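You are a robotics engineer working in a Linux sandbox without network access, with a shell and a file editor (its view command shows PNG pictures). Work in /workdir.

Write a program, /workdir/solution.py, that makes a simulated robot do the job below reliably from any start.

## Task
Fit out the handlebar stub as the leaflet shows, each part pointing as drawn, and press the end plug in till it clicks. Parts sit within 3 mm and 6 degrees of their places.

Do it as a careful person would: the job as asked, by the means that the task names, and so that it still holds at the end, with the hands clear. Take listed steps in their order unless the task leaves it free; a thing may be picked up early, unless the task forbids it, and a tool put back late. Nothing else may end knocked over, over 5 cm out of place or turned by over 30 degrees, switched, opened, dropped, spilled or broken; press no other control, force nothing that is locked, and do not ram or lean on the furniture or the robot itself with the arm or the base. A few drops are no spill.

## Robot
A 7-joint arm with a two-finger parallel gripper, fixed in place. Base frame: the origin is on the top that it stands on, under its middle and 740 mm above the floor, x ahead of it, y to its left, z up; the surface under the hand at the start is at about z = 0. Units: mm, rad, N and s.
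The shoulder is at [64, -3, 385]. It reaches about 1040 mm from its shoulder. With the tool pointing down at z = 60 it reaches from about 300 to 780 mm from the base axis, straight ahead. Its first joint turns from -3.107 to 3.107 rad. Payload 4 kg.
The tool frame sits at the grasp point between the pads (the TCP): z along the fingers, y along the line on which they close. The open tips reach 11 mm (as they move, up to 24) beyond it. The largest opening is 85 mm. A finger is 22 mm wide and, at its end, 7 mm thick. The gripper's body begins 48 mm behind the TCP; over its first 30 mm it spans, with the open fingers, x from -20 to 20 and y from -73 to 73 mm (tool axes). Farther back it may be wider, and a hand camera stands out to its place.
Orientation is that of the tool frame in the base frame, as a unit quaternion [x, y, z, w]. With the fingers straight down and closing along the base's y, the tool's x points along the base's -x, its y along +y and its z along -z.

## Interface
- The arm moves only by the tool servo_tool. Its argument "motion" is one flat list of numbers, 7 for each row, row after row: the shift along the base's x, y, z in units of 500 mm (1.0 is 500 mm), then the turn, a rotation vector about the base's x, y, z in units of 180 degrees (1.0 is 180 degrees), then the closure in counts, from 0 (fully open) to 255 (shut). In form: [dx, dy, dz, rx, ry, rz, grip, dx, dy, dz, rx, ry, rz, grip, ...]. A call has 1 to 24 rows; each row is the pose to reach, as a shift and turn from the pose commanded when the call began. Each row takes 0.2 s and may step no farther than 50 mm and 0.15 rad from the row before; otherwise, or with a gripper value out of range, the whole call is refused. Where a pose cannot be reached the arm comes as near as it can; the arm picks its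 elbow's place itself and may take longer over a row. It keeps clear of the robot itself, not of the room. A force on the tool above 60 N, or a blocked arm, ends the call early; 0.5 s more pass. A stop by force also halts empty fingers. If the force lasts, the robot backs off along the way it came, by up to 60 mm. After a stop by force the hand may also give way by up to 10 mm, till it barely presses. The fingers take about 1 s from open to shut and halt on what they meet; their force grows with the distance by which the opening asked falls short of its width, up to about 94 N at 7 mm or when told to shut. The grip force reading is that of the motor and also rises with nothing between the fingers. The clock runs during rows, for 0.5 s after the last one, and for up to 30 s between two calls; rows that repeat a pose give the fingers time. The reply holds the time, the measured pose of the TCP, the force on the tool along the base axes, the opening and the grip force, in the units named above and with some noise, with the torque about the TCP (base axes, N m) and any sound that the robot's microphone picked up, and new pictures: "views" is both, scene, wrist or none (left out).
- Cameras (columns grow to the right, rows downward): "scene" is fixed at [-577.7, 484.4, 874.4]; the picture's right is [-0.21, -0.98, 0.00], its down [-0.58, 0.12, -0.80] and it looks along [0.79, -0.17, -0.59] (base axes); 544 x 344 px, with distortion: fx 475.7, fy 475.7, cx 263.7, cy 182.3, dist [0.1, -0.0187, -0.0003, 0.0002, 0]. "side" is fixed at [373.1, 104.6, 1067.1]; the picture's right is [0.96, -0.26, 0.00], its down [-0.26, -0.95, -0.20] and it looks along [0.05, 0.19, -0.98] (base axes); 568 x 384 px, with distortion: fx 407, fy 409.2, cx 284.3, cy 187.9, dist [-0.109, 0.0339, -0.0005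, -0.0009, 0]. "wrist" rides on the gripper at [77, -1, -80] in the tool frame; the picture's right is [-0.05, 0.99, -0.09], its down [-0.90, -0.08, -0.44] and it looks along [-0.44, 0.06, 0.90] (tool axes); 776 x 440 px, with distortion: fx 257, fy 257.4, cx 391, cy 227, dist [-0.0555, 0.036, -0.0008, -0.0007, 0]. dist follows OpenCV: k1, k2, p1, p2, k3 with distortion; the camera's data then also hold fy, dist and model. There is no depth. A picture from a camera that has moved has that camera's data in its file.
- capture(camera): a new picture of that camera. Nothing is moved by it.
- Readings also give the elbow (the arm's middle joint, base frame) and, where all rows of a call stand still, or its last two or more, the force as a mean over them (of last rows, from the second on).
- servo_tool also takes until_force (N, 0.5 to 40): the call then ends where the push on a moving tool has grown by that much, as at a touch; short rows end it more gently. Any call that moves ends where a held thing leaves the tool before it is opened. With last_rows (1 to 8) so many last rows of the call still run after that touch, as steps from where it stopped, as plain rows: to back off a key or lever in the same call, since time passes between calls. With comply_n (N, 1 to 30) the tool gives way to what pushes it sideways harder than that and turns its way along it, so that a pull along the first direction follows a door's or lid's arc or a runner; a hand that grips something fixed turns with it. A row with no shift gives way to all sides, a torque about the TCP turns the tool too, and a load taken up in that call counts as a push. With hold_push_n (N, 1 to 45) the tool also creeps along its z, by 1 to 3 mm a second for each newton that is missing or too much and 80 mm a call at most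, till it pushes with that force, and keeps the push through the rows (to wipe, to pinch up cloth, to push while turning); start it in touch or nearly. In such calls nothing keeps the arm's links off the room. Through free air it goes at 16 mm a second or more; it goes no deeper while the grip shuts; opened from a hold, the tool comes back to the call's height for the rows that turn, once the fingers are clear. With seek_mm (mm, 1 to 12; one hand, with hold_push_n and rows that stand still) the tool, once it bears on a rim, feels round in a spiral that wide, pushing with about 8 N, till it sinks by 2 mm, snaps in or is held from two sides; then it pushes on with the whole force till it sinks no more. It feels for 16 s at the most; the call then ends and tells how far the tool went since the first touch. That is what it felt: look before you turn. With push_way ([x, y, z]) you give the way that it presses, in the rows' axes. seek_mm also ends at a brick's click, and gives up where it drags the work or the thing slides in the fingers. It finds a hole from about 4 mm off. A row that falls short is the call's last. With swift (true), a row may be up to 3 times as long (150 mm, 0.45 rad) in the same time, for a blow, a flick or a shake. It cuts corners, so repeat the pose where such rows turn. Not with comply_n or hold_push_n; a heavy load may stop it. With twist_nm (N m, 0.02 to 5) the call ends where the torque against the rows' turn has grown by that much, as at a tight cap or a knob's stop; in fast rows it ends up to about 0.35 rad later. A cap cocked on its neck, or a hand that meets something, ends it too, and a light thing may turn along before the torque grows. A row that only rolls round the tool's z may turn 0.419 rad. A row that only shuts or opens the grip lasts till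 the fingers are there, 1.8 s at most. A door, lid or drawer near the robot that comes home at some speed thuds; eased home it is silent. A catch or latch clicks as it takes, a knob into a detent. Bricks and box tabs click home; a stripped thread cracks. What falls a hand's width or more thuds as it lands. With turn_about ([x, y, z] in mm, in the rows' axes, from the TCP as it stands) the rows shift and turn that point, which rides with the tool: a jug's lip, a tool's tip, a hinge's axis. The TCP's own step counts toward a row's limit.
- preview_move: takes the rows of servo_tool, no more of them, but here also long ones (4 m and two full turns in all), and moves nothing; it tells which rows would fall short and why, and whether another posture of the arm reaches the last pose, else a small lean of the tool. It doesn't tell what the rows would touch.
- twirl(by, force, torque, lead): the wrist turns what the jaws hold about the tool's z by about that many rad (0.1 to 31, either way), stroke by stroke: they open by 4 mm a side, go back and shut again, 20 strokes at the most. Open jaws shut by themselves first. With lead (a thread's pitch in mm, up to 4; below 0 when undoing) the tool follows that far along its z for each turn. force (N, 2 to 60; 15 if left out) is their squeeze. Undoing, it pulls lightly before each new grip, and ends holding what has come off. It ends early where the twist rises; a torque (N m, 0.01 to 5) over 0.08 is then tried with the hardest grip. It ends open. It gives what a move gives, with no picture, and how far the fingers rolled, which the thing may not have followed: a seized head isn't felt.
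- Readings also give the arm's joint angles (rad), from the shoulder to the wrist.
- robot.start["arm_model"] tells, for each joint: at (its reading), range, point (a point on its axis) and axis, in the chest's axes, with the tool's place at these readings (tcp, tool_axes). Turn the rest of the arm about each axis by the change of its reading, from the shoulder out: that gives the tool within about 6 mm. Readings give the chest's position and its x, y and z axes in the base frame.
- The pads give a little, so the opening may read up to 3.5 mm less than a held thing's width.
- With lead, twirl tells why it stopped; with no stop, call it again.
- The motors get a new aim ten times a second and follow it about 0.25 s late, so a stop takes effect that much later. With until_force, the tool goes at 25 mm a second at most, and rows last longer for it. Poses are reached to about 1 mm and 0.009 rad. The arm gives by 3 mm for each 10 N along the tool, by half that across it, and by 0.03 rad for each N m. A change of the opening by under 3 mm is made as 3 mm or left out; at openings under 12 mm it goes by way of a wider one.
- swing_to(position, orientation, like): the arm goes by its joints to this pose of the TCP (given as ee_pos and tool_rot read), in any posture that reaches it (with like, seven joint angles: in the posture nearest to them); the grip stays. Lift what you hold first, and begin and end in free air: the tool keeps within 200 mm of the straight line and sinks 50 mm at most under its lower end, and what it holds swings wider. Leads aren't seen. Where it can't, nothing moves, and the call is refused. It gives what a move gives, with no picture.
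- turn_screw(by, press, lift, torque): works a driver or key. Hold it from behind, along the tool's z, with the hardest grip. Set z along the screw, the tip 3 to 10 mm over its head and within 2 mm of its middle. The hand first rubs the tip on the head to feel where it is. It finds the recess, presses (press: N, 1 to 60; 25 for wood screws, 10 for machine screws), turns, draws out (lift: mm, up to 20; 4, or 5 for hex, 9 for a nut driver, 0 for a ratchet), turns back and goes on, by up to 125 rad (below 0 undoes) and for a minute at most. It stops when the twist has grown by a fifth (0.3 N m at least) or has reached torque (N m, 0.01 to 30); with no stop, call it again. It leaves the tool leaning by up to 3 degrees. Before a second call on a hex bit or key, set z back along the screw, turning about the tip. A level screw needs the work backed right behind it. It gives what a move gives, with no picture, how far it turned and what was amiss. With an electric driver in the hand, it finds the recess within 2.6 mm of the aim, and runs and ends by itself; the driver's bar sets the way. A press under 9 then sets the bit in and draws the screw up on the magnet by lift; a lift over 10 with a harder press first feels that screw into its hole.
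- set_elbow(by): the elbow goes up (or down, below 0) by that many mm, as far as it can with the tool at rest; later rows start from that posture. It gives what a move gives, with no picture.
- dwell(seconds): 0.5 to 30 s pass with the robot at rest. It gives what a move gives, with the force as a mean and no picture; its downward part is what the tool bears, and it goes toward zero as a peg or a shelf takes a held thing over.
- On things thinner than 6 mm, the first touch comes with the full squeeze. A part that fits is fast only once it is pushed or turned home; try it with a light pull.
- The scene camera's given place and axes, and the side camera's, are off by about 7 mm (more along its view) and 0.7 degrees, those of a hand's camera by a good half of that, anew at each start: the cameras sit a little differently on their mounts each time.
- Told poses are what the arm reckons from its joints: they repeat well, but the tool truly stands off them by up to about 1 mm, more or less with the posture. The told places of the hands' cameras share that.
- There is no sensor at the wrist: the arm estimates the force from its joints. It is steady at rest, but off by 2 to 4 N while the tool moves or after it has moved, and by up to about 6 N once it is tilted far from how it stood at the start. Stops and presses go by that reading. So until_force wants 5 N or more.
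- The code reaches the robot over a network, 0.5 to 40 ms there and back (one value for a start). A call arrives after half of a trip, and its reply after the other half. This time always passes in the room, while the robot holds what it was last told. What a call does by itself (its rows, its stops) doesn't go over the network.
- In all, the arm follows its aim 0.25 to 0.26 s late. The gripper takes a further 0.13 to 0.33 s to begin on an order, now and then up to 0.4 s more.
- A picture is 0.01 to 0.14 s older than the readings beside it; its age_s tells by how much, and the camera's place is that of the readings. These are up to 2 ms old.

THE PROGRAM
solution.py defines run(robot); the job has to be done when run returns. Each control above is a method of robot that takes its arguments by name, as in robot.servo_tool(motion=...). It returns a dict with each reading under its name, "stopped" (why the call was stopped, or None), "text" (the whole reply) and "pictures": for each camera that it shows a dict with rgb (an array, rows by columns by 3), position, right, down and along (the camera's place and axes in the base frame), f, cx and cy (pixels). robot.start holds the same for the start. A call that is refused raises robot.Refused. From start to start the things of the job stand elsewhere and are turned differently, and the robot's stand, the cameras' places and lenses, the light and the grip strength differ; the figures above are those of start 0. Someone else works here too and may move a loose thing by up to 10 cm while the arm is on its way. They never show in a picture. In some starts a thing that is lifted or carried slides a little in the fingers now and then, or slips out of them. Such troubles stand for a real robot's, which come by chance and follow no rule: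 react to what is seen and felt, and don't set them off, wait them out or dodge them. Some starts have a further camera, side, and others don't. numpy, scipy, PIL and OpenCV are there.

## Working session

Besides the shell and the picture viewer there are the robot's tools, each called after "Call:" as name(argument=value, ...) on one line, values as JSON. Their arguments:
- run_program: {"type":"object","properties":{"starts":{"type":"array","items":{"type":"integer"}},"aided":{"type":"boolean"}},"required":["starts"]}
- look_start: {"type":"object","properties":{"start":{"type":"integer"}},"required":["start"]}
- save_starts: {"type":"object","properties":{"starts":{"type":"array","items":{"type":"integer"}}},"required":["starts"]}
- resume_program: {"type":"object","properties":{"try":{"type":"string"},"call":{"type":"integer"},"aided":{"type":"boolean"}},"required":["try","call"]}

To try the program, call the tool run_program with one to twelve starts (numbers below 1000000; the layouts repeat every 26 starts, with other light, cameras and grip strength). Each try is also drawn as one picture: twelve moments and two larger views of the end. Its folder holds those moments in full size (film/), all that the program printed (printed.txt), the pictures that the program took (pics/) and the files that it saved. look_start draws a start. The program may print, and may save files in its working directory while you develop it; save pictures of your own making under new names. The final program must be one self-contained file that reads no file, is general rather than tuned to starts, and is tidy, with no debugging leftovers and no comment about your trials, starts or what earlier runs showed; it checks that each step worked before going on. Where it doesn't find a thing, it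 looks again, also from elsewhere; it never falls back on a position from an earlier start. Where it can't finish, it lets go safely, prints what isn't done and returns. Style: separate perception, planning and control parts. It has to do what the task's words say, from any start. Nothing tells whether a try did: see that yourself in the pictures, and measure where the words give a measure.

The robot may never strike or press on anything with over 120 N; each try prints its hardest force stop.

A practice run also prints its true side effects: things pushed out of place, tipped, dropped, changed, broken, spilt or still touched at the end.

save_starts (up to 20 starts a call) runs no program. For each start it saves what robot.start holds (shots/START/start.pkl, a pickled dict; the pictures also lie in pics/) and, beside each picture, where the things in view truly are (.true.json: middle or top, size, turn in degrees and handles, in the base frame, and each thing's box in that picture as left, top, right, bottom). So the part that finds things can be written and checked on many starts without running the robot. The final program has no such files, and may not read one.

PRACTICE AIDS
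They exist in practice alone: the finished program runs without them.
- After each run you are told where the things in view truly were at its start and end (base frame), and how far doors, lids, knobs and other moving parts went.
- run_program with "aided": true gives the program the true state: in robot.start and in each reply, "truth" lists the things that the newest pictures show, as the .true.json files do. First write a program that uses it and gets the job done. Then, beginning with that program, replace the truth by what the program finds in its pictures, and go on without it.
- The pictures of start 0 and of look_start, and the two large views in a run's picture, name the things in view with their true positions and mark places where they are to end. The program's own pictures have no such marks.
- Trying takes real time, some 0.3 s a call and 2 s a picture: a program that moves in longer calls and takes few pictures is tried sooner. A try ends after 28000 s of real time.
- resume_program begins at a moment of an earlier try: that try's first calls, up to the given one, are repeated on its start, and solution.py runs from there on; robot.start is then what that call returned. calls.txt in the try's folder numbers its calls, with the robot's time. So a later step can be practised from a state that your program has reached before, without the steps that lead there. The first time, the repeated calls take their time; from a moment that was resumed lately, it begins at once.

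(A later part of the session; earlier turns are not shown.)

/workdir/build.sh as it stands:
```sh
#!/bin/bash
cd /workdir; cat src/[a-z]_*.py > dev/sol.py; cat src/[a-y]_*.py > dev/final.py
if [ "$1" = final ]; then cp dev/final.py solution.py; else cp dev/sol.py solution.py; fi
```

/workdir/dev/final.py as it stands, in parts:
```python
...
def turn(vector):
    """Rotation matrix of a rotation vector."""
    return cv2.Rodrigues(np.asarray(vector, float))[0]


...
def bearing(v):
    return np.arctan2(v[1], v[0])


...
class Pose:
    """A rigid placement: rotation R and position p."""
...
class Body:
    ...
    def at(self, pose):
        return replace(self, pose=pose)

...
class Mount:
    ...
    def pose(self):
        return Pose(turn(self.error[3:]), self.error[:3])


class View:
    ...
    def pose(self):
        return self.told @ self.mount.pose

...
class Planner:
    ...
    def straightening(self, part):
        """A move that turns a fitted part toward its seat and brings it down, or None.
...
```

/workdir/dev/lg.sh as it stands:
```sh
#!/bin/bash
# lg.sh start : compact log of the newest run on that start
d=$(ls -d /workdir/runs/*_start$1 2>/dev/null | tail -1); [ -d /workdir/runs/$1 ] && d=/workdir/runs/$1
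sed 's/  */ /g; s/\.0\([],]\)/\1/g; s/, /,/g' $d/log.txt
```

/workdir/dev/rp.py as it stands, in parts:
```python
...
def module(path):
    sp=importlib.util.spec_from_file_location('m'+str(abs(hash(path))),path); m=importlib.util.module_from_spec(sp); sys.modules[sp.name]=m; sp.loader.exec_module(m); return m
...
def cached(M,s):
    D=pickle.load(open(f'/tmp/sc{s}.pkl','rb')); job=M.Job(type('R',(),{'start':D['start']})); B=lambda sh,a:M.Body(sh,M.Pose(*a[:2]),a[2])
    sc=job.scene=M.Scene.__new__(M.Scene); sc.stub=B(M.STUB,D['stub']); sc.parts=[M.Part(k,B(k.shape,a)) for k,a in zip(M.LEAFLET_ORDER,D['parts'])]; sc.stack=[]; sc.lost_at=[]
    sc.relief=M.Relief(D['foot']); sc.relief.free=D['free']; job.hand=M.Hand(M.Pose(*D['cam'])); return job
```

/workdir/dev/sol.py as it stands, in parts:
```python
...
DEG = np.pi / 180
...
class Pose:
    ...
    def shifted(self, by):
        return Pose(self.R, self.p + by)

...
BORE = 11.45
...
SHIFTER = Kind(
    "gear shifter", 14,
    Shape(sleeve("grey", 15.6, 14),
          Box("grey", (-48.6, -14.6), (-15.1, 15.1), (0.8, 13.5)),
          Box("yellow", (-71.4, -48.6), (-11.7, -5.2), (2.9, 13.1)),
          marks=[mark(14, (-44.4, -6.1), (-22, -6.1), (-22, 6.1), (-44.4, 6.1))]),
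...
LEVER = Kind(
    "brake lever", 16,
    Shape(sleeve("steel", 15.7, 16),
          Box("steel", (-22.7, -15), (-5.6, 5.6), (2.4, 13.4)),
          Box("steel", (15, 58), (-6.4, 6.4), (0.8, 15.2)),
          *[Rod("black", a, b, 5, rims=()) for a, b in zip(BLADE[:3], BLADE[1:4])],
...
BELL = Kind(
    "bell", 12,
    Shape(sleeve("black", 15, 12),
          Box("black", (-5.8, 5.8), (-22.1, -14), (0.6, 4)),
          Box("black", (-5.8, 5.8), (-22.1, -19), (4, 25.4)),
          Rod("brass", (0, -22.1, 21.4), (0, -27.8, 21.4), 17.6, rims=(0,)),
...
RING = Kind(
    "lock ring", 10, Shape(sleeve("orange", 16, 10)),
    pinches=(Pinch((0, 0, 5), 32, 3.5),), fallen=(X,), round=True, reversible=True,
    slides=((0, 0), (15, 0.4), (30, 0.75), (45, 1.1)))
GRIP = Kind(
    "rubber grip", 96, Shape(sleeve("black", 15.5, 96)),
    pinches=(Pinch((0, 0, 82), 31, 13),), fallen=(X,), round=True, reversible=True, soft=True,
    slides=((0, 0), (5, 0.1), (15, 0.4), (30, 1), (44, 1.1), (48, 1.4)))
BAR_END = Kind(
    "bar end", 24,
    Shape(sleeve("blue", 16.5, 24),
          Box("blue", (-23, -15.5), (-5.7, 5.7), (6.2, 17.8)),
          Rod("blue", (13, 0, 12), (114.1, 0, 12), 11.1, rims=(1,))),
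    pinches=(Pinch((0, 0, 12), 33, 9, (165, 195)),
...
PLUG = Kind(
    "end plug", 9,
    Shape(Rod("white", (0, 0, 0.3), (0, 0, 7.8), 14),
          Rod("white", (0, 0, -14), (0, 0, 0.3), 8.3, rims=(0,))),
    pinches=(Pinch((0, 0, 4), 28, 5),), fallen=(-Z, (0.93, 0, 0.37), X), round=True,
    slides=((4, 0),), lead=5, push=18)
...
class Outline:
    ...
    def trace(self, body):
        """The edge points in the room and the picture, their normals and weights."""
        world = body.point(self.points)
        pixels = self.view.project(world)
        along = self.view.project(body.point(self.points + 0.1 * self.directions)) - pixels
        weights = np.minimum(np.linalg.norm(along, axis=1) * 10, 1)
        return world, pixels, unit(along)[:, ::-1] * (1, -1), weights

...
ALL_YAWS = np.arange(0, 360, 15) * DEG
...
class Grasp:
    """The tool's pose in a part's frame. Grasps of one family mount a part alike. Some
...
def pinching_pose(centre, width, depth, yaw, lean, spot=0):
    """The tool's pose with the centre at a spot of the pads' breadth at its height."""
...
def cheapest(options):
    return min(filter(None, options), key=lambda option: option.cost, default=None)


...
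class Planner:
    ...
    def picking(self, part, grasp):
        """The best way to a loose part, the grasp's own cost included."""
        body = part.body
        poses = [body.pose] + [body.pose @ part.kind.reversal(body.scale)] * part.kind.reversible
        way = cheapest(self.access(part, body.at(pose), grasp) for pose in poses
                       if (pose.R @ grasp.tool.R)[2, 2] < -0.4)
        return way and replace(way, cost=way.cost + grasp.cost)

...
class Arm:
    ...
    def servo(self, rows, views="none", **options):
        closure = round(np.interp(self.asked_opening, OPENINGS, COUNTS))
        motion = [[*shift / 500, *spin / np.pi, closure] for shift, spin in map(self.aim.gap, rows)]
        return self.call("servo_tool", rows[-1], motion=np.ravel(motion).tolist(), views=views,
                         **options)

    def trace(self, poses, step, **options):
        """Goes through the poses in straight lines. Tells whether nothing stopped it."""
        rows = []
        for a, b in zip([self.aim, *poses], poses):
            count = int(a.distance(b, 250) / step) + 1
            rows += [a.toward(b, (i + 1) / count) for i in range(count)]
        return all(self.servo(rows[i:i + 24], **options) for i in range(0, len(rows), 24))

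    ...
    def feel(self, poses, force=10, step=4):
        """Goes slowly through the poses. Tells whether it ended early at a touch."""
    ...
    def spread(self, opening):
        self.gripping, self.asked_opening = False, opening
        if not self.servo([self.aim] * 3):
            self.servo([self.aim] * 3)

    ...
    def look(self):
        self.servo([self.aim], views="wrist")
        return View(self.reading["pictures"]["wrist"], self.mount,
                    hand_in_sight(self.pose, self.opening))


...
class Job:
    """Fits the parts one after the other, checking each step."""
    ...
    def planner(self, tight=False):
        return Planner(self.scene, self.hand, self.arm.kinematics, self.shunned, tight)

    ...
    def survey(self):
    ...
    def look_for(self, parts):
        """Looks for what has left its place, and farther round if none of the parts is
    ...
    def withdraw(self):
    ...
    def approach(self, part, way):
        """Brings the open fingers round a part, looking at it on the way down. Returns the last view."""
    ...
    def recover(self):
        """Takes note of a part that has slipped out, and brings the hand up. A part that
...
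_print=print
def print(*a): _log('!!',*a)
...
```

Call:
run_program(starts=[61,66,69,74], aided=true)

```text
start 61: the program ran to its end; ended at 1486 s after 566 calls; force stops 0; side effects: none; picture: runs/081_start61/film.png
truly, at the start (base frame, mm): gear shifter middle [670.0, 9.0, -2.0], turned -61.0 degrees; brake lever middle [633.0, 224.0, 40.0], turned 163.0 degrees; brass bell middle [593.0, 85.0, 10.0], turned 94.0 degrees; lock ring middle [805.0, 149.0, -4.0], turned 159.0 degrees; rubber grip middle [436.0, 208.0, 36.0], turned 177.0 degrees; lock ring middle [375.0, 252.0, -4.0], turned -128.0 degrees; blue bar end middle [497.0, 290.0, 3.0], turned 49.0 degrees; end plug middle [377.0, 116.0, 2.0], turned -33.0 degrees
truly, at the end (base frame, mm): gear shifter middle [466.0, 184.0, 19.0], turned -1.0 degrees; brake lever middle [511.0, 182.0, 74.0], turned -1.0 degrees; brass bell middle [491.0, 171.0, 58.0], turned -3.0 degrees; lock ring middle [492.0, 183.0, 56.0], turned 20.0 degrees; rubber grip middle [492.0, 183.0, 105.0], turned 35.0 degrees; lock ring middle [492.0, 183.0, 154.0], turned -165.0 degrees; blue bar end middle [534.0, 183.0, 169.0], turned 0.0 degrees; end plug middle [492.0, 183.0, 179.0], turned -49.0 degrees; brass thumb nut middle [202.0, 177.0, 100.0], turned -1.0 degrees; clamping flange middle [202.0, 177.0, 87.0], turned -1.0 degrees; felt wheel middle [202.0, 177.0, 74.0], turned -1.0 degrees; worn wheel middle [202.0, 177.0, 56.0], turned -1.0 degrees; arbor shaft middle [202.0, 177.0, 53.0], turned -1.0 degrees

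start 66: the program ran to its end; ended at 1655 s after 641 calls; force stops 0; side effects: none; picture: runs/081_start66/film.png
truly, at the start (base frame, mm): gear shifter middle [711.0, 252.0, -2.0], turned -36.0 degrees; brake lever middle [326.0, 179.0, 41.0], turned 43.0 degrees; brass bell middle [502.0, 109.0, 10.0], turned 97.0 degrees; lock ring middle [444.0, 334.0, -3.0], turned -94.0 degrees; rubber grip middle [518.0, 180.0, 36.0], turned 146.0 degrees; lock ring middle [493.0, 341.0, -3.0], turned 126.0 degrees; blue bar end middle [556.0, -13.0, 3.0], turned 12.0 degrees; end plug middle [619.0, 287.0, 3.0], turned 110.0 degrees; brass thumb nut middle [166.0, 198.0, 100.0], turned 2.0 degrees; clamping flange middle [166.0, 198.0, 87.0], turned 2.0 degrees; felt wheel middle [166.0, 198.0, 74.0], turned 2.0 degrees; worn wheel middle [166.0, 198.0, 56.0], turned 2.0 degrees; arbor shaft middle [166.0, 198.0, 53.0], turned 2.0 degrees; handlebar leaflet middle [535.0, 524.0, 134.0], turned 1.0 degrees
truly, at the end (base frame, mm): gear shifter middle [429.0, 219.0, 19.0], turned 2.0 degrees; brake lever middle [475.0, 221.0, 75.0], turned 3.0 degrees; brass bell middle [456.0, 208.0, 59.0], turned 4.0 degrees; lock ring middle [456.0, 220.0, 57.0], turned 17.0 degrees; rubber grip middle [456.0, 220.0, 106.0], turned 5.0 degrees; lock ring middle [456.0, 220.0, 155.0], turned -163.0 degrees; blue bar end middle [498.0, 222.0, 171.0], turned 3.0 degrees; end plug middle [456.0, 220.0, 182.0], turned -172.0 degrees; brass thumb nut middle [166.0, 198.0, 100.0], turned 2.0 degrees; clamping flange middle [166.0, 198.0, 87.0], turned 2.0 degrees; felt wheel middle [166.0, 198.0, 74.0], turned 2.0 degrees; worn wheel middle [166.0, 198.0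, 56.0], turned 2.0 degrees; handlebar leaflet middle [535.0, 524.0, 134.0], turned 1.0 degrees

start 69: the program ran to its end; ended at 985 s after 409 calls; force stops 0; side effects: none; picture: runs/081_start69/film.png
truly, at the start (base frame, mm): gear shifter middle [781.0, 123.0, 0.0], turned -54.0 degrees; brake lever middle [501.0, 192.0, 42.0], turned -33.0 degrees; brass bell middle [544.0, 108.0, 12.0], turned -87.0 degrees; lock ring middle [468.0, 357.0, -2.0], turned 19.0 degrees; rubber grip middle [388.0, 355.0, 37.0], turned -163.0 degrees; lock ring middle [597.0, 303.0, -2.0], turned 158.0 degrees; blue bar end middle [629.0, 221.0, 4.0], turned 50.0 degrees; end plug middle [431.0, 249.0, 4.0], turned -5.0 degrees; brass thumb nut middle [229.0, 257.0, 110.0], turned -2.0 degrees; clamping flange middle [229.0, 257.0, 96.0], turned -2.0 degrees; felt wheel middle [229.0, 257.0, 82.0], turned -2.0 degrees; worn wheel middle [229.0, 257.0, 63.0], turned -2.0 degrees; arbor shaft middle [229.0, 257.0, 60.0], turned -2.0 degrees; handlebar leaflet middle [689.0, 536.0, 137.0], turned -4.0 degrees
truly, at the end (base frame, mm): gear shifter middle [493.0, 257.0, 20.0], turned -3.0 degrees; brake lever middle [538.0, 255.0, 75.0], turned -3.0 degrees; brass bell middle [519.0, 245.0, 60.0], turned -1.0 degrees; lock ring middle [519.0, 256.0, 57.0], turned -72.0 degrees; rubber grip middle [519.0, 256.0, 106.0], turned 131.0 degrees; lock ring middle [519.0, 257.0, 154.0], turned 139.0 degrees; blue bar end middle [561.0, 254.0, 169.0], turned -3.0 degrees; end plug middle [519.0, 256.0, 180.0], turned 83.0 degrees; brass thumb nut middle [229.0, 257.0, 110.0], turned -2.0 degrees; felt wheel middle [229.0, 257.0, 82.0], turned -2.0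 degrees; worn wheel middle [229.0, 257.0, 63.0], turned -2.0 degrees; arbor shaft middle [229.0, 257.0, 60.0], turned -2.0 degrees; handlebar leaflet middle [689.0, 536.0, 137.0], turned -4.0 degrees

start 74: the program ran to its end; ended at 1710 s after 624 calls; force stops 0; side effects: none; picture: runs/081_start74/film.png
truly, at the start (base frame, mm): gear shifter middle [648.0, 197.0, -3.0], turned -42.0 degrees; brake lever middle [636.0, -39.0, 40.0], turned 163.0 degrees; brass bell middle [644.0, 278.0, 9.0], turned 163.0 degrees; lock ring middle [341.0, 155.0, -5.0], turned 111.0 degrees; rubber grip middle [432.0, 309.0, 36.0], turned 26.0 degrees; lock ring middle [648.0, 123.0, -5.0], turned 33.0 degrees; blue bar end middle [440.0, 94.0, 2.0], turned 122.0 degrees; end plug middle [379.0, 269.0, 2.0], turned -163.0 degrees; brass thumb nut middle [215.0, 208.0, 101.0], turned -6.0 degrees
truly, at the end (base frame, mm): gear shifter middle [477.0, 193.0, 18.0], turned -7.0 degrees; brake lever middle [524.0, 188.0, 75.0], turned -6.0 degrees; brass bell middle [507.0, 178.0, 59.0], turned 14.0 degrees; lock ring middle [504.0, 190.0, 157.0], turned 13.0 degrees; rubber grip middle [504.0, 190.0, 106.0], turned 178.0 degrees; lock ring middle [504.0, 190.0, 56.0], turned -67.0 degrees; blue bar end middle [547.0, 186.0, 172.0], turned -6.0 degrees; end plug middle [504.0, 190.0, 184.0], turned -79.0 degrees; brass thumb nut middle [215.0, 208.0, 101.0], turned -6.0 degrees; clamping flange middle [215.0, 208.0, 88.0], turned -6.0 degrees; felt wheel middle [215.0, 208.0, 74.0], turned -6.0 degrees; worn wheel middle [215.0, 208.0, 56.0], turned -6.0 degrees; handlebar leaflet middle [729.0, 449.0, 116.0], turned 1.0 degrees
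```

```bash
cd /workdir; python dev/sm.py 081_
```

```text
081_start61 grip DRAG 0, shifter:25, !slid in, thud, !slipped out, none, end DRAG 10, shifter DRAG 0, !the hand met, shifter DRAG -20, !the hand met, shifter DRAG 5, !things aren't where, shifter>tip, !slipped out, shifter>tip, REF, !a swing didn't, shifter:25, lever:-10, bell:45, ring:45, grip:tip, seek, ring:0, end:0, plug:0, snap, !All parts are, MB 544 cpu 291 | shifter 0.1/-0.0(0.1)/0.52 lever 0.1/-1.0(-0.9)/0.52 bell 0.0/-2.2(-0.0)/0.65 ring 0.0/-0.0/0.65 grip 0.0/0.0/0.66 end 0.3/1.2(0.3)/0.66 plug 0.7/-0.0/0.74
081_start66 shifter:25, lever:0, bell DRAG 0, bell:-25, ring:40, seek, !isn't in, ring:40, !slipped out, ring:40, STRAIGHTEN, NOPLAN, STRAIGHTEN, NOPLAN, grip:tip, STRAIGHTEN, bell:30, ring:0, !things aren't where, ring:0, end:0, thud, !slipped out, end>tip, !slipped out, end DRAG 35, end:0, plug:0, snap, !All parts are, MB 592 cpu 238 | shifter 0.1/0.1(0.8)/0.53 lever 0.0/0.6(0.3)/0.49 bell 0.0/1.5(0.3)/0.59 ring 0.1/-0.0/0.66 grip 0.0/0.0/0.65 end 0.2/0.0(-0.2)/0.68 plug 0.6/-0.0/0.73
081_start69 plug DRAG 0, shifter:25, !things aren't where, shifter:25, lever:-10, bell:30, ring:40, grip:tip, ring:5, end:0, plug:0, snap, !All parts are, MB 486 cpu 115 | shifter 0.1/0.0(0.8)/0.61 lever 0.1/0.1(0.8)/0.59 bell 0.1/1.6(0.3)/0.57 ring 0.1/-0.0/0.73 grip 0.0/0.0/0.69 end 0.5/-0.7/0.71 plug 0.9/-0.0/0.76
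081_start74 shifter:25, lever:-10, bell:40, ring:45, REF, grip:tip, !isn't in, grip:tip, !isn't in, grip:tip, seek, !didn't go, thud, !isn't in, grip DRAG tip, !slipped out, STRAIGHTEN, NOPLAN, grip DRAG tip, !slipped out, STRAIGHTEN, NOPLAN, grip>tip, STRAIGHTEN, NOPLAN, grip:tip, STRAIGHTEN, NOPLAN, STRAIGHTEN, NOPLAN, ring:0, STRAIGHTEN, NOPLAN, STRAIGHTEN, NOPLAN, end:0, STRAIGHTEN, NOPLAN, STRAIGHTEN, NOPLAN, plug:0, STRAIGHTEN, NOPLAN, snap, STRAIGHTEN, NOPLAN, !the bell doesn't, MB 612 cpu 336 | shifter 0.1/-0.7(0.5)/0.53 lever 0.1/-0.1(0.1)/0.50 bell 0.1/20.2(0.4)/0.58 ring 0.0/-0.0/0.68 grip 0.0/0.0/0.63 end 0.3/0.2(0.4)/0.63 plug 1.1/-0.0/0.78
```

```bash
cd /workdir; dev/lg.sh 081_start74 | awk '/^PLAN rubber/{g=1} g' | grep -v "swing\|follow top\|servo 1r \[0,0,0\]" | head -92 | cut -c1-175
```

```text
PLAN rubber grip stub [[-1,0,100] w9 lean 45 open 18 n2 c0.20 at [432,308,-10] tilt 0] [[-1,0,100] w9 lean 45 open 18 n2 c1.30 at [504,189,104] tilt 0] 1.3s
 #188 482s servo 3r [0,0,0] -> [422.9,309,364.5] F [1,-0,0] w 0.0 35.8 
 #189 483s servo 4r [0,0,-64.4] -> [422.8,308.9,299.3] F [0,-0,1] w 0.0 36.5 
 #191 486s servo 4r [1.5,-0.1,-100] -> [424.4,308.5,199.9] F [1,0,0] w 0.0 36.4 
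 #193 490s servo 16r [-0,0.1,-60.1] 10 -> [424.2,308.8,139.8] F [1,0,0] w 0.0 36.5 
 #195 494s servo 10r [-0,-0,-39.8] 10 -> [424.3,308.8,99.6] F [2,-1,1] w 0.0 36.4 
 #197 497s servo 3r [0,0,0] -> [424.3,308.9,100.1] F [2,-1,1] w 19.2 0.0 
 follow hand rubber grip d [0.9,0.3,-1.8] rot [-0.1,1,0.1] sup 0.64>0.72 | err [1.4,-0.2,0.1] yaw 0.0 tilt 1/1
 route (25,[365,365,365,365,365,365,365,365,365,365]) 0.0s
 #199 503s servo 24r [6.5,-9.1,264.5] -> [430.8,299.1,364.2] F [1,2,0] w 17.9 0.1 
 #200 509s servo 24r [38.9,-55.2,0] -> [469.5,244.1,364.7] F [0,3,0] w 17.9 0.0 
 #201 513s servo 19r [32.4,-46,0] -> [502.2,198.1,364.3] F [0,0,1] w 17.9 0.0 
 #202 514s servo 5r [0,0,-48.3] -> [502.1,198.4,315.6] F [1,2,-2] w 17.9 0.0 
 follow hand rubber grip LOST d [0,0,0] rot [0,0,0] sup 0.01>0.01 | err [74.5,-120.8,216.1] yaw 0.0 tilt 1/0
!! Step 5,rubber grip: it isn't in the fingers as it was taken.
 #204 517s servo 4r [-0,-0.1,48] -> [501.8,198.4,364.9] F [-0,1,-1] w 17.9 0.0 
 set_down [[-1,0,99] w9 lean 46 open 18 n2 c0.40 at [582,-3,-10] tilt 0]
 follow hand rubber grip LOST d [0,0,0] rot [0,0,0] sup 0.10>0.10 | err [153.2,-313.8,263.1] yaw 0.0 tilt 0/0
 #207 525s servo 9r [0,0,-214.4] -> [581.5,6.8,148.5] F [1,0,1] w 17.9 0.1 
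 #208 528s servo 12r [0,0,-47] 10 -> [581.2,6.4,102.2] F [-1,3,0] w 17.9 0.0 
 #209 530s servo 10r [0,0,-4] 6 -> [581.4,6.3,98.2] F [1,2,-0] w 17.9 0.1 
 #210 532s servo 3r [0,0,0] -> [581.4,6.3,98.2] F [0,2,-0] w 0.0 39.7 
 forget rubber grip
 #211 536s servo 19r [-0.3,-0.1,265.4] -> [581.7,6.4,363.3] F [0,2,0] w 0.0 40.3 
 #212 539s servo 3r [0,0,0] -> [581.8,6.4,363.1] F [0,2,0] w 85.1 0.1 
 locate rubber grip [428.6,310.8,-10] yaw 171.3 up [0,-0,1] 0.8 1.2s | err [-0.4,-0.2,-0.8] yaw 0.0 tilt 0/0
PLAN rubber grip stub [[-1,0,100] w9 lean 45 open 18 n2 c0.20 at [429,311,-10] tilt 0] [[-1,0,100] w9 lean 45 open 18 n2 c1.30 at [504,189,104] tilt 0] 1.7s
 #229 583s servo 3r [0,0,0] -> [419.2,312.4,364] F [3,0,0] w 0.0 40.0 
 #230 584s servo 3r [0,0,-64.4] -> [419.5,311.9,299.7] F [1,1,1] w 0.0 40.3 
 #232 587s servo 4r [2.2,-0.4,-100] -> [421.8,312,199.3] F [1,0,2] w 0.0 40.3 
 #234 591s servo 15r [0.1,0,-60] 10 -> [422.2,311.9,139.9] F [0,0,1] w 0.0 39.9 
 #236 595s servo 10r [-0,-0.1,-39.9] 10 -> [422,311.2,100.2] F [2,-1,-0] w 0.0 40.2 
 #238 598s servo 3r [0,0,0] -> [421.9,311.3,100.5] F [2,-1,0] w 19.2 0.1 
 follow hand rubber grip d [1,0.1,-1.5] rot [0,1,-0] sup 0.65>0.72 | err [1.8,-0.8,-0.2] yaw 0.0 tilt 1/1
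 route (23,[365,365,365,365,365,365,365,365,365,365,365,365,365]) 0.0s
 #240 604s servo 24r [9.1,-12.8,264.5] -> [430.5,298.8,364.1] F [1,2,-0] w 17.9 0.1 
 #241 610s servo 24r [43.8,-61.9,0] -> [475,237.2,363.9] F [1,1,-1] w 17.9 0.0 
 #242 613s servo 15r [27.4,-38.7,0] -> [502.1,198.4,364.3] F [2,1,1] w 17.9 0.1 
 #243 614s servo 5r [0,0,-48.3] -> [502.3,198.1,316.2] F [-1,1,-1] w 17.9 0.1 
 follow hand rubber grip LOST d [0,0,0] rot [0,0,0] sup 0.02>0.02 | err [76.6,-116.6,215.5] yaw 0.0 tilt 1/0
!! Step 5,rubber grip: it isn't in the fingers as it was taken.
 #245 617s servo 4r [0.2,-0.3,48] -> [502.4,197.5,364.7] F [2,-1,-0] w 17.9 0.1 
 set_down [[-1,0,100] w9 lean 46 open 18 n2 c0.40 at [594,57,-10] tilt 0]
 follow hand rubber grip LOST d [0,0,0] rot [0,0,0] sup 0.02>0.02 | err [167,-250.1,263.2] yaw 0.0 tilt 0/0
 #250 632s servo 9r [0,0,-214.4] -> [585.8,52.7,148.9] F [2,-0,-0] w 17.9 0.0 
 #251 635s servo 12r [0,0,-47] 10 -> [585.9,52.5,102.4] F [1,1,0] w 17.9 0.1 
 #252 638s servo 10r [0,0,-4] 6 -> [586.2,52.7,98.4] F [0,0,-0] w 17.9 0.1 
 #253 640s servo 3r [0,0,0] -> [586.2,52.7,98.4] F [0,0,-0] w 0.0 40.3 
 forget rubber grip
 #254 644s servo 19r [0.2,0.1,265.4] -> [586.2,52.3,364.1] F [2,1,-1] w 0.0 40.2 
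 #255 646s servo 3r [0,0,0] -> [586.3,52.2,363.8] F [2,1,-1] w 85.1 0.1 
 locate rubber grip [426.2,306.9,-10] yaw 129.0 up [0,-0,1] 0.8 1.7s | err [-0.8,-0.1,-0.8] yaw 0.0 tilt 0/0
PLAN rubber grip stub [[-1,-1,100] w9 lean 45 open 18 n2 c0.20 at [426,307,-10] tilt 0] [[-1,-1,100] w9 lean 45 open 18 n2 c1.30 at [504,189,104] tilt 0] 1.6s
 #274 700s servo 3r [0,0,0] -> [417,307.7,364.6] F [2,-0,1] w 0.0 38.0 
 #275 701s servo 4r [0,0,-64.4] -> [417.4,308.2,299.8] F [1,-1,1] w 0.0 38.2 
 #277 704s servo 4r [1.8,-0.3,-100] -> [419,307.5,199.8] F [2,-1,-0] w 0.0 38.3 
 #279 708s servo 16r [0.1,0,-60] 10 -> [419.5,307.3,139.5] F [2,1,-0] w 0.0 38.2 
 #281 712s servo 10r [0,0.1,-39.8] 10 -> [419.4,307.4,100.2] F [1,1,-0] w 0.0 37.7 
 #283 715s servo 3r [0,0,0] -> [419.3,307.4,100.2] F [0,1,0] w 19.2 0.0 
 follow hand rubber grip d [0.8,0.2,-1] rot [0,0.6,-0] sup 0.66>0.72 | err [1.3,-0.2,-0.2] yaw 0.0 tilt 1/1
 route (24,[365,365,365,365,365,365,365,365,365]) 0.0s
 #285 721s servo 24r [7.2,-9.4,264.6] -> [426.2,297.3,364.9] F [2,2,-1] w 18.9 0.0 
 #286 727s servo 24r [43.4,-57.1,0] -> [469.6,241.5,364.3] F [2,2,1] w 18.9 0.0 
 #287 731s servo 18r [32.6,-42.8,0] -> [501.9,197.8,364.6] F [-0,2,-1] w 18.9 0.1 
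 #288 732s servo 6r [0,0,-48.4] -> [502,197.9,316.4] F [1,-0,2] w 18.9 0.1 
 follow hand rubber grip d [-0.2,0.5,0.9] rot [-0.2,-0.2,0.2] sup 0.63>0.68 | err [-0.1,-2.1,-0.2] yaw 0.0 tilt 1/1
 tube [0.27,-0.17,0.03]
 #290 735s servo 2r [-0,-0.2,-16.9] -> [502.4,197.7,299.6] F [0,1,1] w 18.9 0.0 
 follow hand rubber grip d [0.3,-0.4,-0.1] rot [0.1,0.2,-0.1] sup 0.65>0.72 | err [-0.3,-1.6,-0.3] yaw 0.0 tilt 1/1
 tube [0.15,0.03,0]
 #292 737s servo 1r [0.1,0.4,-0.9] -> [502.5,199,298.2] F [1,1,0] w 18.9 0.1 
 rim 294.5 end [502.2,198.5,214]
 #293 740s servo 15r [0,0,-11.5] 9 -> [502.7,199.3,294.5] F [0,2,0] w 18.9 0.1 touch 
 #294 742s servo 12r [-0.5,-0.8,-7.5] 9 -> [502.3,198.1,293.9] F [0,2,4] w 18.4 0.1 touch 
 #295 759s servo 3r [0,0,0] 9 4 -> [498.1,195.9,289] F [-1,1,10] w 18.9 0.0 [-4.1,-2.5,-4.6]
 follow hand rubber grip d [-1.1,-2.7,-0.5] rot [1.2,0.1,-1.2] sup 0.28>0.56 | err [0.6,-5.2,-4.4] yaw 0.0 tilt 2/2
!! Step 5,rubber grip: it didn't go onto the tube.
 #297 762s servo 6r [-0.3,-0.1,75.5] -> [498,195,359.4] F [1,0,-2] w 17.9 0.1 
 #298 763s servo 1r [-0.2,0.8,5.1] -> [497.8,195.8,364.7] F [2,1,-1] w 17.9 0.1 thud,thud 
 #300 767s servo 6r [0,0,-48] -> [501.4,199,315] F [1,-0,-1] w 17.9 0.1 
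 follow hand rubber grip LOST d [0,0,0] rot [0,0,0] sup 0.01>0.01 | err [20,55.2,246.6] yaw 0.0 tilt 0/90
!! Step 5,rubber grip: it isn't in the fingers as it was taken.
 #302 769s servo 4r [0.1,0,48] -> [501.5,199.1,364.2] F [0,1,-0] w 17.9 0.0 
 set_down [[-0,0,99] w9 lean 46 open 18 n2 c0.40 at [594,57,-10] tilt 0]
 follow hand rubber grip LOST d [0,0,0] rot [0,0,0] sup 0.01>0.01 | err [109.3,-76.5,294.3] yaw 0.0 tilt 0/90
 #306 780s servo 9r [0,0,-214.4] -> [584.1,59,148.6] F [0,0,0] w 17.9 0.1 
 #307 783s servo 12r [0,0,-47] 10 -> [583.6,59.4,102.1] F [0,1,-2] w 17.9 0.0 
 #308 786s servo 10r [0,0,-4] 6 -> [583.9,59.3,98.5] F [0,-0,-2] w 17.9 0.0 
 #309 788s servo 3r [0,0,0] -> [584,59.3,98.3] F [0,0,-2] w 0.0 40.5 
 forget rubber grip
 #310 792s servo 19r [0,0.1,265.4] -> [584.2,59.5,364.1] F [1,0,-1] w 0.0 40.2 
 #311 794s servo 3r [0,0,0] -> [584.1,59.5,363.4] F [2,0,-0] w 85.1 0.0 
```

```bash
cd /workdir; cat > dev/x_inside.py <<'E'

MODES=((5.25,13),(5.25,4),(3.5,4),(3.5,13),(3.5,8),(5.25,25),(3.5,25),(4.4,8),(4.4,2),(5.25,8))
LEAFLET_ORDER=(GRIP,SHIFTER,LEVER,BELL,RING,RING,BAR_END,PLUG)
def _only(self):
    self.survey(); sc=self.scene; arm=self.arm; part=sc.parts[0]; s=sc.stub.scale
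    def z():
        arm.look(); t=[t for t in arm.reading.get('truth',[]) if 'grip' in t['name']]
        return (t[0]['centre'][2]-arm.height,min(t[0]['tilt'],180-t[0]['tilt'])) if t else (99,99)
    for depth,more in MODES:
        T=[]
        try:
            self.look_for([part]); pl=self.planner()
            if not part.upright: break
            wide=2*(np.sqrt((BORE*s)**2-depth**2)-7)+more
            way=cheapest(pl.picking(part,Grasp(pinching_pose(96*s*Z,9,depth,yaw,45*DEG),9,0,(),True,True)) for yaw in ALL_YAWS)
            self.approach(part,way); z0=z()[0]
            def state(): a,t=z(); T.append(f"{a-z0:.0f}t{t}w{arm.opening-wide:.1f}")
            arm.spread(wide); state()
            arm.trace([arm.aim.shifted(10*Z)],2); state()
            arm.servo([arm.aim.shifted(15*Z),arm.aim]*5); state()
            arm.servo([arm.aim.shifted(45*Z),arm.aim]*5); state()
            arm.feel([arm.aim.shifted(-9*Z)],10,1)
            arm.spread(0); self.withdraw()
        except Setback as e:
            T.append(e); self.recover()
        _print((depth,more),*T)
Job.run=_only
E
./build.sh; cat dev/sol.py dev/x_inside.py > solution.py
```

```text
(no output)
```

Call:
run_program(starts=[74,54], aided=true)

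```text
start 74: the program ran to its end; ended at 414 s after 233 calls; force stops 0; side effects: none; picture: runs/082_start74/film.png
truly, at the start (base frame, mm): gear shifter middle [648.0, 197.0, -3.0], turned -42.0 degrees; brake lever middle [636.0, -39.0, 40.0], turned 163.0 degrees; brass bell middle [644.0, 278.0, 9.0], turned 163.0 degrees; lock ring middle [341.0, 155.0, -5.0], turned 111.0 degrees; rubber grip middle [432.0, 309.0, 36.0], turned 26.0 degrees; lock ring middle [648.0, 123.0, -5.0], turned 33.0 degrees; blue bar end middle [440.0, 94.0, 2.0], turned 122.0 degrees; end plug middle [379.0, 269.0, 2.0], turned -163.0 degrees; brass thumb nut middle [215.0, 208.0, 101.0], turned -6.0 degrees
truly, at the end (base frame, mm): gear shifter middle [648.0, 197.0, -3.0], turned -42.0 degrees; brake lever middle [636.0, -39.0, 40.0], turned 163.0 degrees; brass bell middle [644.0, 278.0, 9.0], turned 163.0 degrees; lock ring middle [341.0, 155.0, -5.0], turned 111.0 degrees; rubber grip middle [415.0, 314.0, 36.0], turned 24.0 degrees; lock ring middle [648.0, 123.0, -5.0], turned 33.0 degrees; blue bar end middle [440.0, 94.0, 2.0], turned 122.0 degrees; end plug middle [379.0, 269.0, 2.0], turned -163.0 degrees
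(5.25, 13) -0t1w1.3 -0t3w1.0 -0t3w1.0 -1t3w1.0
(5.25, 4) 0t0w0.7 0t0w0.7 -1t0w0.7 -1t0w0.7
(3.5, 4) 0t0w0.4 0t0w0.4 0t0w0.4 0t0w0.4
(3.5, 13) 0t1w1.3 1t1w1.3 1t1w1.3 1t1w1.3
(3.5, 8) 0t1w1.2 0t1w1.2 0t1w1.2 0t1w1.2
(5.25, 25) -0t1w1.8 0t1w1.8 0t1w1.8 -0t1w1.8
(3.5, 25) 1t4w1.8 2t4w1.8 1t4w1.8 1t4w1.8
(4.4, 8) things aren't where they were
(4.4, 2) 0t0w-0.0 0t0w-0.0 -0t0w-0.0 0t0w-0.0
(5.25, 8) -0t0w0.7 0t0w0.7 0t0w0.7 -1t1w0.7

start 54: the program ran to its end; ended at 410 s after 219 calls; force stops 0; side effects: none; picture: runs/082_start54/film.png
truly, at the start (base frame, mm): gear shifter middle [580.0, 274.0, -2.0], turned -47.0 degrees; brake lever middle [352.0, 162.0, 46.0], turned 43.0 degrees; brass bell middle [717.0, 334.0, 12.0], turned -171.0 degrees; lock ring middle [670.0, 104.0, -4.0], turned 131.0 degrees; rubber grip middle [336.0, 372.0, 41.0], turned -132.0 degrees; lock ring middle [496.0, 321.0, -4.0], turned -14.0 degrees; blue bar end middle [525.0, 144.0, 3.0], turned 110.0 degrees; end plug middle [246.0, 208.0, 3.0], turned -142.0 degrees; brass thumb nut middle [111.0, 275.0, 107.0], turned 4.0 degrees; clamping flange middle [111.0, 275.0, 93.0], turned 4.0 degrees; felt wheel middle [111.0, 275.0, 79.0], turned 4.0 degrees; worn wheel middle [111.0, 275.0, 60.0], turned 4.0 degrees; arbor leaflet middle [-29.0, 586.0, 134.0], turned 4.0 degrees; arbor shaft middle [111.0, 275.0, 57.0], turned 4.0 degrees; scrap tray middle [-24.0, 364.0, 4.0], turned -2.0 degrees; new wheel middle [-49.0, 254.0, 0.0], turned -9.0 degrees
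truly, at the end (base frame, mm): gear shifter middle [580.0, 274.0, -2.0], turned -47.0 degrees; brake lever middle [352.0, 162.0, 46.0], turned 43.0 degrees; brass bell middle [717.0, 334.0, 12.0], turned -171.0 degrees; lock ring middle [670.0, 104.0, -4.0], turned 131.0 degrees; rubber grip middle [323.0, 288.0, 7.0], turned -175.0 degrees; lock ring middle [496.0, 321.0, -4.0], turned -14.0 degrees; blue bar end middle [525.0, 144.0, 3.0], turned 110.0 degrees; end plug middle [246.0, 208.0, 3.0], turned -142.0 degrees; brass thumb nut middle [111.0, 275.0, 107.0], turned 4.0 degrees; clamping flange middle [111.0, 275.0, 93.0], turned 4.0 degrees; felt wheel middle [111.0, 275.0, 79.0], turned 4.0 degrees; worn wheel middle [111.0, 275.0, 60.0], turned 4.0 degrees
(5.25, 13) 0t1w0.9 -0t1w0.3 -1t1w0.3 -1t1w0.0
(5.25, 4) 0t0w0.1 0t0w0.1 -0t0w0.1 -1t1w0.1
(3.5, 4) 0t0w0.2 -0t0w0.2 -0t0w0.2 -1t0w0.2
(3.5, 13) 0t1w0.7 -0t1w0.7 -0t1w0.7 0t1w0.7
(3.5, 8) 0t0w0.9 0t0w0.4 -0t0w0.4 -1t1w0.4
(5.25, 25) -0t1w1.2 0t1w1.2 0t1w1.2 0t1w1.2
(3.5, 25) 1t4w1.0 2t4w1.0 2t4w1.0 1t4w1.0
(4.4, 8) things aren't where they were
(4.4, 2) -0t0w-0.6 0t0w-0.6 -0t0w-0.6 -44t90w-0.0
(5.25, 8) things aren't where they were
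```

```bash
cd /workdir; sed -n 104,170p src/b_models.py; dev/lg.sh 081_start74 | grep -n "follow stub bell\|thud" | cut -c1-170; ls runs/081_start74/film
```

```text
BLADE = [(50.1, 0, 14.5), (45.2, 0, 35.4), (46.1, 0, 60.1), (53.1, 0, 90.6), (60.1, 0, 102.6)]

SHIFTER = Kind(
    "gear shifter", 14,
    Shape(sleeve("grey", 15.6, 14),
          Box("grey", (-48.6, -14.6), (-15.1, 15.1), (0.8, 13.5)),
          Box("yellow", (-71.4, -48.6), (-11.7, -5.2), (2.9, 13.1)),
          marks=[mark(14, (-44.4, -6.1), (-22, -6.1), (-22, 6.1), (-44.4, 6.1))]),
    pinches=(Pinch((-34, 0, 7), 31, 5.5, (180,)), Pinch((-30, 0, 7), 31, 5.5, (0,)),
             Pinch((0, 0, 7), 31.2, 5.5, (-15, 0, 15), cost=0.5), awkward_pinch(31.2, 14),
             Pinch((-42, 0, 7), 31, 5.5, (180,), cost=0.8, spots=(0, -0.6, 0.6)),
             Pinch((-16.5, 0, 7), 64.4, 5.5, (90, 270), cost=1.5, spots=(-0.7, 0.7))),
    fallen=(-Z, Y, -Y))
LEVER = Kind(
    "brake lever", 16,
    Shape(sleeve("steel", 15.7, 16),
          Box("steel", (-22.7, -15), (-5.6, 5.6), (2.4, 13.4)),
          Box("steel", (15, 58), (-6.4, 6.4), (0.8, 15.2)),
          *[Rod("black", a, b, 5, rims=()) for a, b in zip(BLADE[:3], BLADE[1:4])],
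          Rod("black", BLADE[3], BLADE[4], 5, rims=(1,))),
    pinches=(Pinch((53, 0, 90), 10, 12, (180,), lean=-10),
             Pinch((53, 0, 90), 10, 12, (0,), cost=0.8), awkward_pinch(31.4, 16)),
    fallen=((-0.16, 1, 0), (-0.16, -1, 0), (-1, 0, 0.07)))
BELL = Kind(
    "bell", 12,
    Shape(sleeve("black", 15, 12),
          Box("black", (-5.8, 5.8), (-22.1, -14), (0.6, 4)),
          Box("black", (-5.8, 5.8), (-22.1, -19), (4, 25.4)),
          Rod("brass", (0, -22.1, 21.4), (0, -27.8, 21.4), 17.6, rims=(0,)),
          Dome("brass", (0, -27.3, 21.4), (0, -40.8, 21.4), 17.6)),
    pinches=(Pinch((0, 0, 6), 30, 4.5, (75, 105, 45, 135)),
             Pinch((0, 0, 6), 30, 4.5, (90, 60, 120), cost=0.2),
             Pinch((0, -25, 21.4), 35.2, 10, (90, 270), cost=0.8), awkward_pinch(30, 12)),
    fallen=(Y, (0, 0.41, 0.91), (0, -0.59, -0.81), (1, -0.1, 0.1), (-1, -0.1, 0.1),
            (0.92, 0.15, 0.37), (-0.92, 0.15, 0.37)),
    spans=(((0, -12.9, 15.5), Y, 56),))
RING = Kind(
    "lock ring", 10, Shape(sleeve("orange", 16, 10)),
    pinches=(Pinch((0, 0, 5), 32, 3.5),), fallen=(X,), round=True, reversible=True,
    slides=((0, 0), (15, 0.4), (30, 0.75), (45, 1.1)))
GRIP = Kind(
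    "rubber grip", 96, Shape(sleeve("black", 15.5, 96)),
    pinches=(Pinch((0, 0, 82), 31, 13),), fallen=(X,), round=True, reversible=True, soft=True,
    slides=((0, 0), (5, 0.1), (15, 0.4), (30, 1), (44, 1.1), (48, 1.4)))
BAR_END = Kind(
    "bar end", 24,
    Shape(sleeve("blue", 16.5, 24),
          Box("blue", (-23, -15.5), (-5.7, 5.7), (6.2, 17.8)),
          Rod("blue", (13, 0, 12), (114.1, 0, 12), 11.1, rims=(1,))),
    pinches=(Pinch((0, 0, 12), 33, 9, (165, 195)),
             Pinch((0, 0, 12), 33, 9, (-15, 15), cost=0.3),
             Pinch((40, 0, 12), 22.2, 9, (0, 180), cost=0.6),
             Pinch((80, 0, 12), 22.2, 9, (0, 180), cost=3.5), awkward_pinch(33, 24)),
    fallen=((-0.05, 1, 0),), spans=(((0, 13.5, 12), Z, 24), ((0, -13.5, 12), Z, 24)),
    reversible=True, tolerance=3.7)
PLUG = Kind(
    "end plug", 9,
    Shape(Rod("white", (0, 0, 0.3), (0, 0, 7.8), 14),
          Rod("white", (0, 0, -14), (0, 0, 0.3), 8.3, rims=(0,))),
    pinches=(Pinch((0, 0, 4), 28, 5),), fallen=(-Z, (0.93, 0, 0.37), X), round=True,
    slides=((4, 0),), lead=5, push=18)

LEAFLET_ORDER = (SHIFTER, LEVER, BELL, RING, GRIP, RING, BAR_END, PLUG)

MAST = np.array([-70, 115])
ROBOT_STAND = Body(Shape(Box("black", (-130, 135), (-145, 230), (0, 115)),
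                         Rod("black", (*MAST, 100), (*MAST, 700), 90),
194: follow stub bell d [-0,-0.2,0] rot [0.1,-0,2.3] sup 0.48>0.50 off 0.0 2.3 merit 0.52 | err [-0.8,-0,-2.4] yaw 1.5 tilt 0/2
251: follow stub bell d [0,-0,0] rot [0,0,0.8] sup 0.55>0.55 off 0.0 3.1 merit 0.51 | err [-0.5,-0.1,-1.4] yaw 2.3 tilt 0/2
406: #298 763s servo 1r [-0.2,0.8,5.1] -> [497.8,195.8,364.7] F [2,1,-1] w 17.9 0.1 thud,thud 
478: follow stub bell d [0.1,-0,0] rot [0,0.1,18] sup 0.21>0.50 off 0.0 21.0 merit 0.52 | err [0.2,-0.8,-1.4] yaw 0.2 tilt 0/2
539: follow stub bell d [0,-0,0] rot [0,0,0.9] sup 0.47>0.48 off 0.1 22.0 merit 0.50 | err [0.4,-0.8,-1.4] yaw 1.2 tilt 0/2
649: follow stub bell d [-0,0,0] rot [-0,-0,-1] sup 0.55>0.56 off 0.1 21.0 merit 0.55 | err [1.2,-0.8,-1.4] yaw 1.2 tilt 0/0
709: follow stub bell d [0,0,0] rot [-0,-0,0.1] sup 0.55>0.55 off 0.1 21.1 merit 0.57 | err [1.2,-0.8,-1.3] yaw 1.3 tilt 0/0
768: follow stub bell d [0,0,0] rot [-0,-0,-0.7] sup 0.54>0.55 off 0.1 20.4 merit 0.56 | err [1.1,-0.8,-1.3] yaw 0.6 tilt 0/0
828: follow stub bell d [0,0,0] rot [-0,-0,0.7] sup 0.53>0.52 off 0.1 21.1 merit 0.56 | err [1.2,-0.8,-1.3] yaw 1.3 tilt 0/0
858: follow stub bell d [0,0,0] rot [-0,-0,-0.9] sup 0.55>0.57 off 0.1 20.2 merit 0.58 | err [1,-0.8,-1.3] yaw 0.4 tilt 0/0
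00_0s.png
01_33s.png
02_112s.png
03_163s.png
04_259s.png
05_377s.png
06_575s.png
07_800s.png
08_994s.png
09_1165s.png
10_1469s.png
11_1710s.png
```

View /workdir/runs/081_start74/film.png

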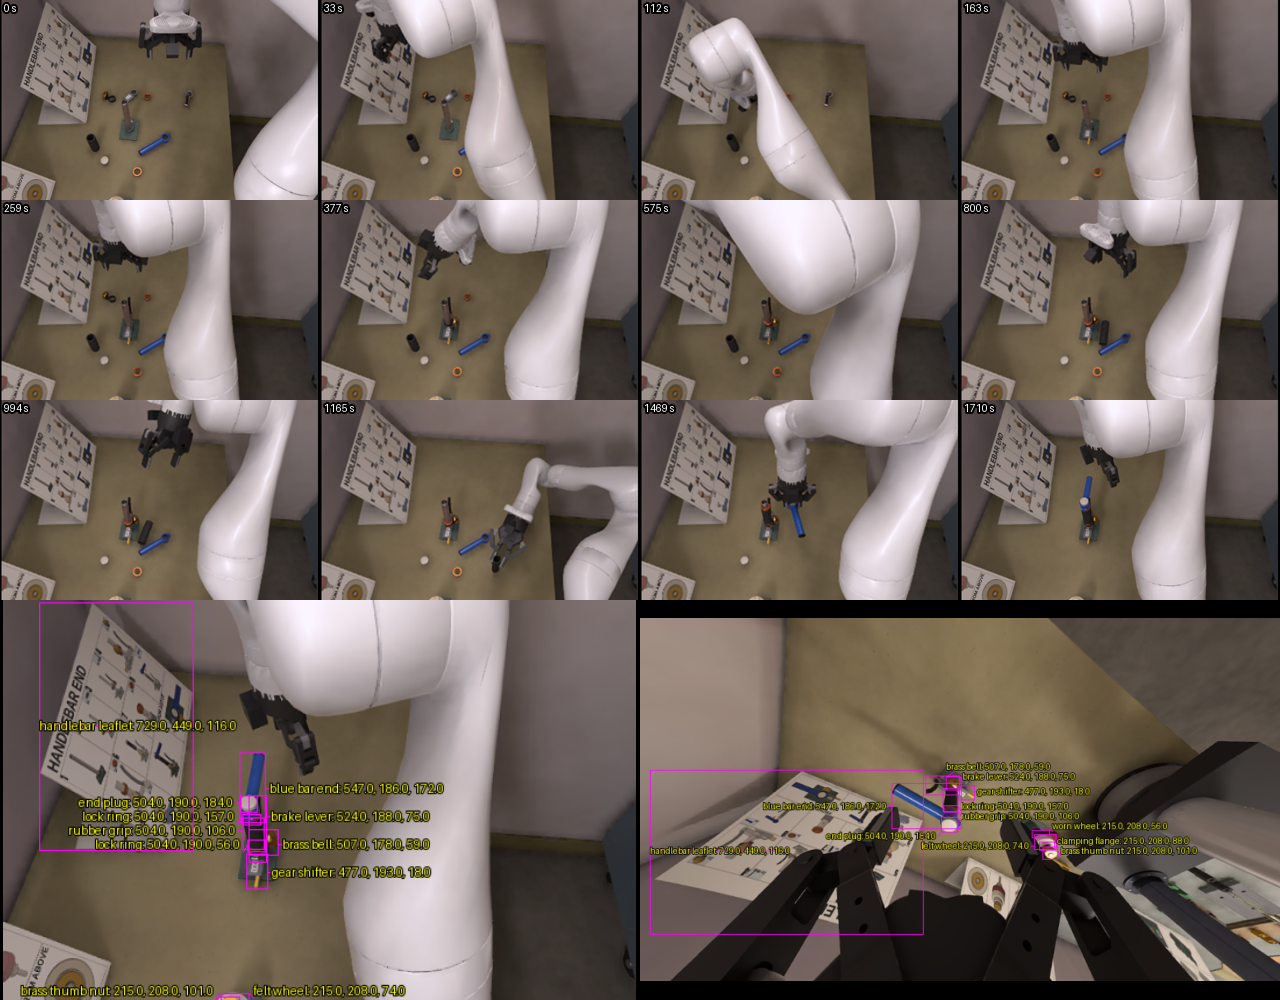

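```bash
cd /workdir/dev; ls /tmp/sc*.pkl | tr '\n' ' '; cat > t91.py <<'E'
from rp import *
import re,time
M=module('/workdir/dev/final.py')
S=sorted(int(re.findall(r'\d+',f)[0]) for f in glob.glob('/tmp/sc[0-9]*.pkl'))
seen={}
for s in S: seen.setdefault(s%26,s)
A=(-150,-90,-50,-25,-8,8,15,25,40,60,90,150)
for s in list(seen.values())[int(sys.argv[1])::int(sys.argv[2])]:
    job=cached(M,s); sc=job.scene; sc.clutter=None
    H=job.planner().heights
    for p in sc.parts: sc.stack.append(p); p.body=sc.seat(p)
    out=[]; t=time.time()
    for p in sc.parts:
        if p.kind.round: continue
        r=''
        for a in A:
            seat=sc.seat(p); p.body=seat.at(seat.pose@M.Pose(M.turn(M.Z*a*M.DEG)))
            pl=job.planner(); pl.heights=H
            r+='.' if pl.straightening(p) else 'X'
        p.body=seat; out.append(p.kind.name[-5:]+' '+r[:5]+'|'+r[5:])
    print(s,sc.stub.pose.p[:2].round(),round(M.bearing(sc.stub.pose.R[:,0])/M.DEG),*out,round(time.time()-t),flush=True)
E
(python t91.py 0 4 > /tmp/a.txt &  python t91.py 1 4 > /tmp/b.txt; wait); cat /tmp/a.txt /tmp/b.txt
```

```text
/tmp/sc0.pkl /tmp/sc1.pkl /tmp/sc10.pkl /tmp/sc11.pkl /tmp/sc12.pkl /tmp/sc13.pkl /tmp/sc14.pkl /tmp/sc17.pkl /tmp/sc18.pkl /tmp/sc19.pkl /tmp/sc2.pkl /tmp/sc20.pkl /tmp/sc22.pkl /tmp/sc23.pkl /tmp/sc24.pkl /tmp/sc25.pkl /tmp/sc3.pkl /tmp/sc4.pkl /tmp/sc5.pkl /tmp/sc6.pkl /tmp/sc7.pkl /tmp/sc8.pkl /tmp/sc9.pkl 
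Still running in the background as job /tmp/bash_jobs.1000/56c675372e0b (pid 24647).
```

```bash
cat /tmp/a.txt /tmp/b.txt; kill -- -$(cat /tmp/bash_jobs.1000/56c675372e0b/pid)
```

```text
0 [371. 320.] 6 ifter X....|...X.XX lever ..XXX|XXXXXX. bell .XX..|..XXXXX r end .....|....... 250
4 [458. 278.] 4 ifter X....|......X lever ..XXX|XXXXXX. bell .....|..XXXXX r end .....|....... 235
1 [546. 241.] 1 ifter X....|......X lever ..XXX|XXXXXX. bell .....|..XXXXX r end .....|....... 202
5 [346. 262.] -2 ifter X....|..XXXXX lever ..XXX|XXXXX.. bell .XXX.|..XXXXX r end .....|....... 278
```

```bash
cd /workdir; sed -n 46,67p src/b_models.py; grep -n "grasps_of" src/*.py; grep -n "def tool_turn" -A8 src/*.py
```

```text
@dataclass(frozen=True)
class Pinch:
    """A place for the pads on an upright part. Their lowest corner goes a depth below
    the centre. Yaws are the sides on which the hand's camera may be, and lean is the
    best lean toward that side (degrees). Spots tell where on the pads the centre may
    lie, from -1 at one edge to 1 at the other."""

    centre: tuple
    width: float
    depth: float
    yaws: tuple = tuple(range(0, 360, 15))
    lean: float = 0
    cost: float = 0.0
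    spots: tuple = (0,)


def awkward_pinch(width, height):
    """On the bored body from any side, if only with the edges of the pads."""
    return Pinch((0, 0, height / 2), width, height / 2 - 1.5, tuple(range(0, 360, 10)),
                 cost=2.5, spots=(0, -0.8, 0.8))


src/h_plan.py:160:def grasps_of(kind, scale):
src/h_plan.py:469:        for grasp in bore_grasps(kind, self.scale, outward) if kind.soft else grasps_of(kind, self.scale):
src/h_plan.py:567:        for grasp in (grasps_of(part.kind, self.scale) if part.upright
src/h_plan.py:603:        for grasp in sorted(grasps_of(part.kind, self.scale),
src/h_plan.py:7:def tool_turn(yaw, lean=0.0):
src/h_plan.py-8-    """The tool pointing down with its camera toward yaw; a lean lowers the camera."""
src/h_plan.py-9-    return turn(Z * yaw) @ turn(Y * lean) @ np.diag([1.0, -1.0, -1.0])
src/h_plan.py-10-
src/h_plan.py-11-
src/h_plan.py-12-class Kinematics:
src/h_plan.py-13-    """The arm's postures with the elbow up."""
src/h_plan.py-14-
src/h_plan.py-15-    def __init__(self, start):
```

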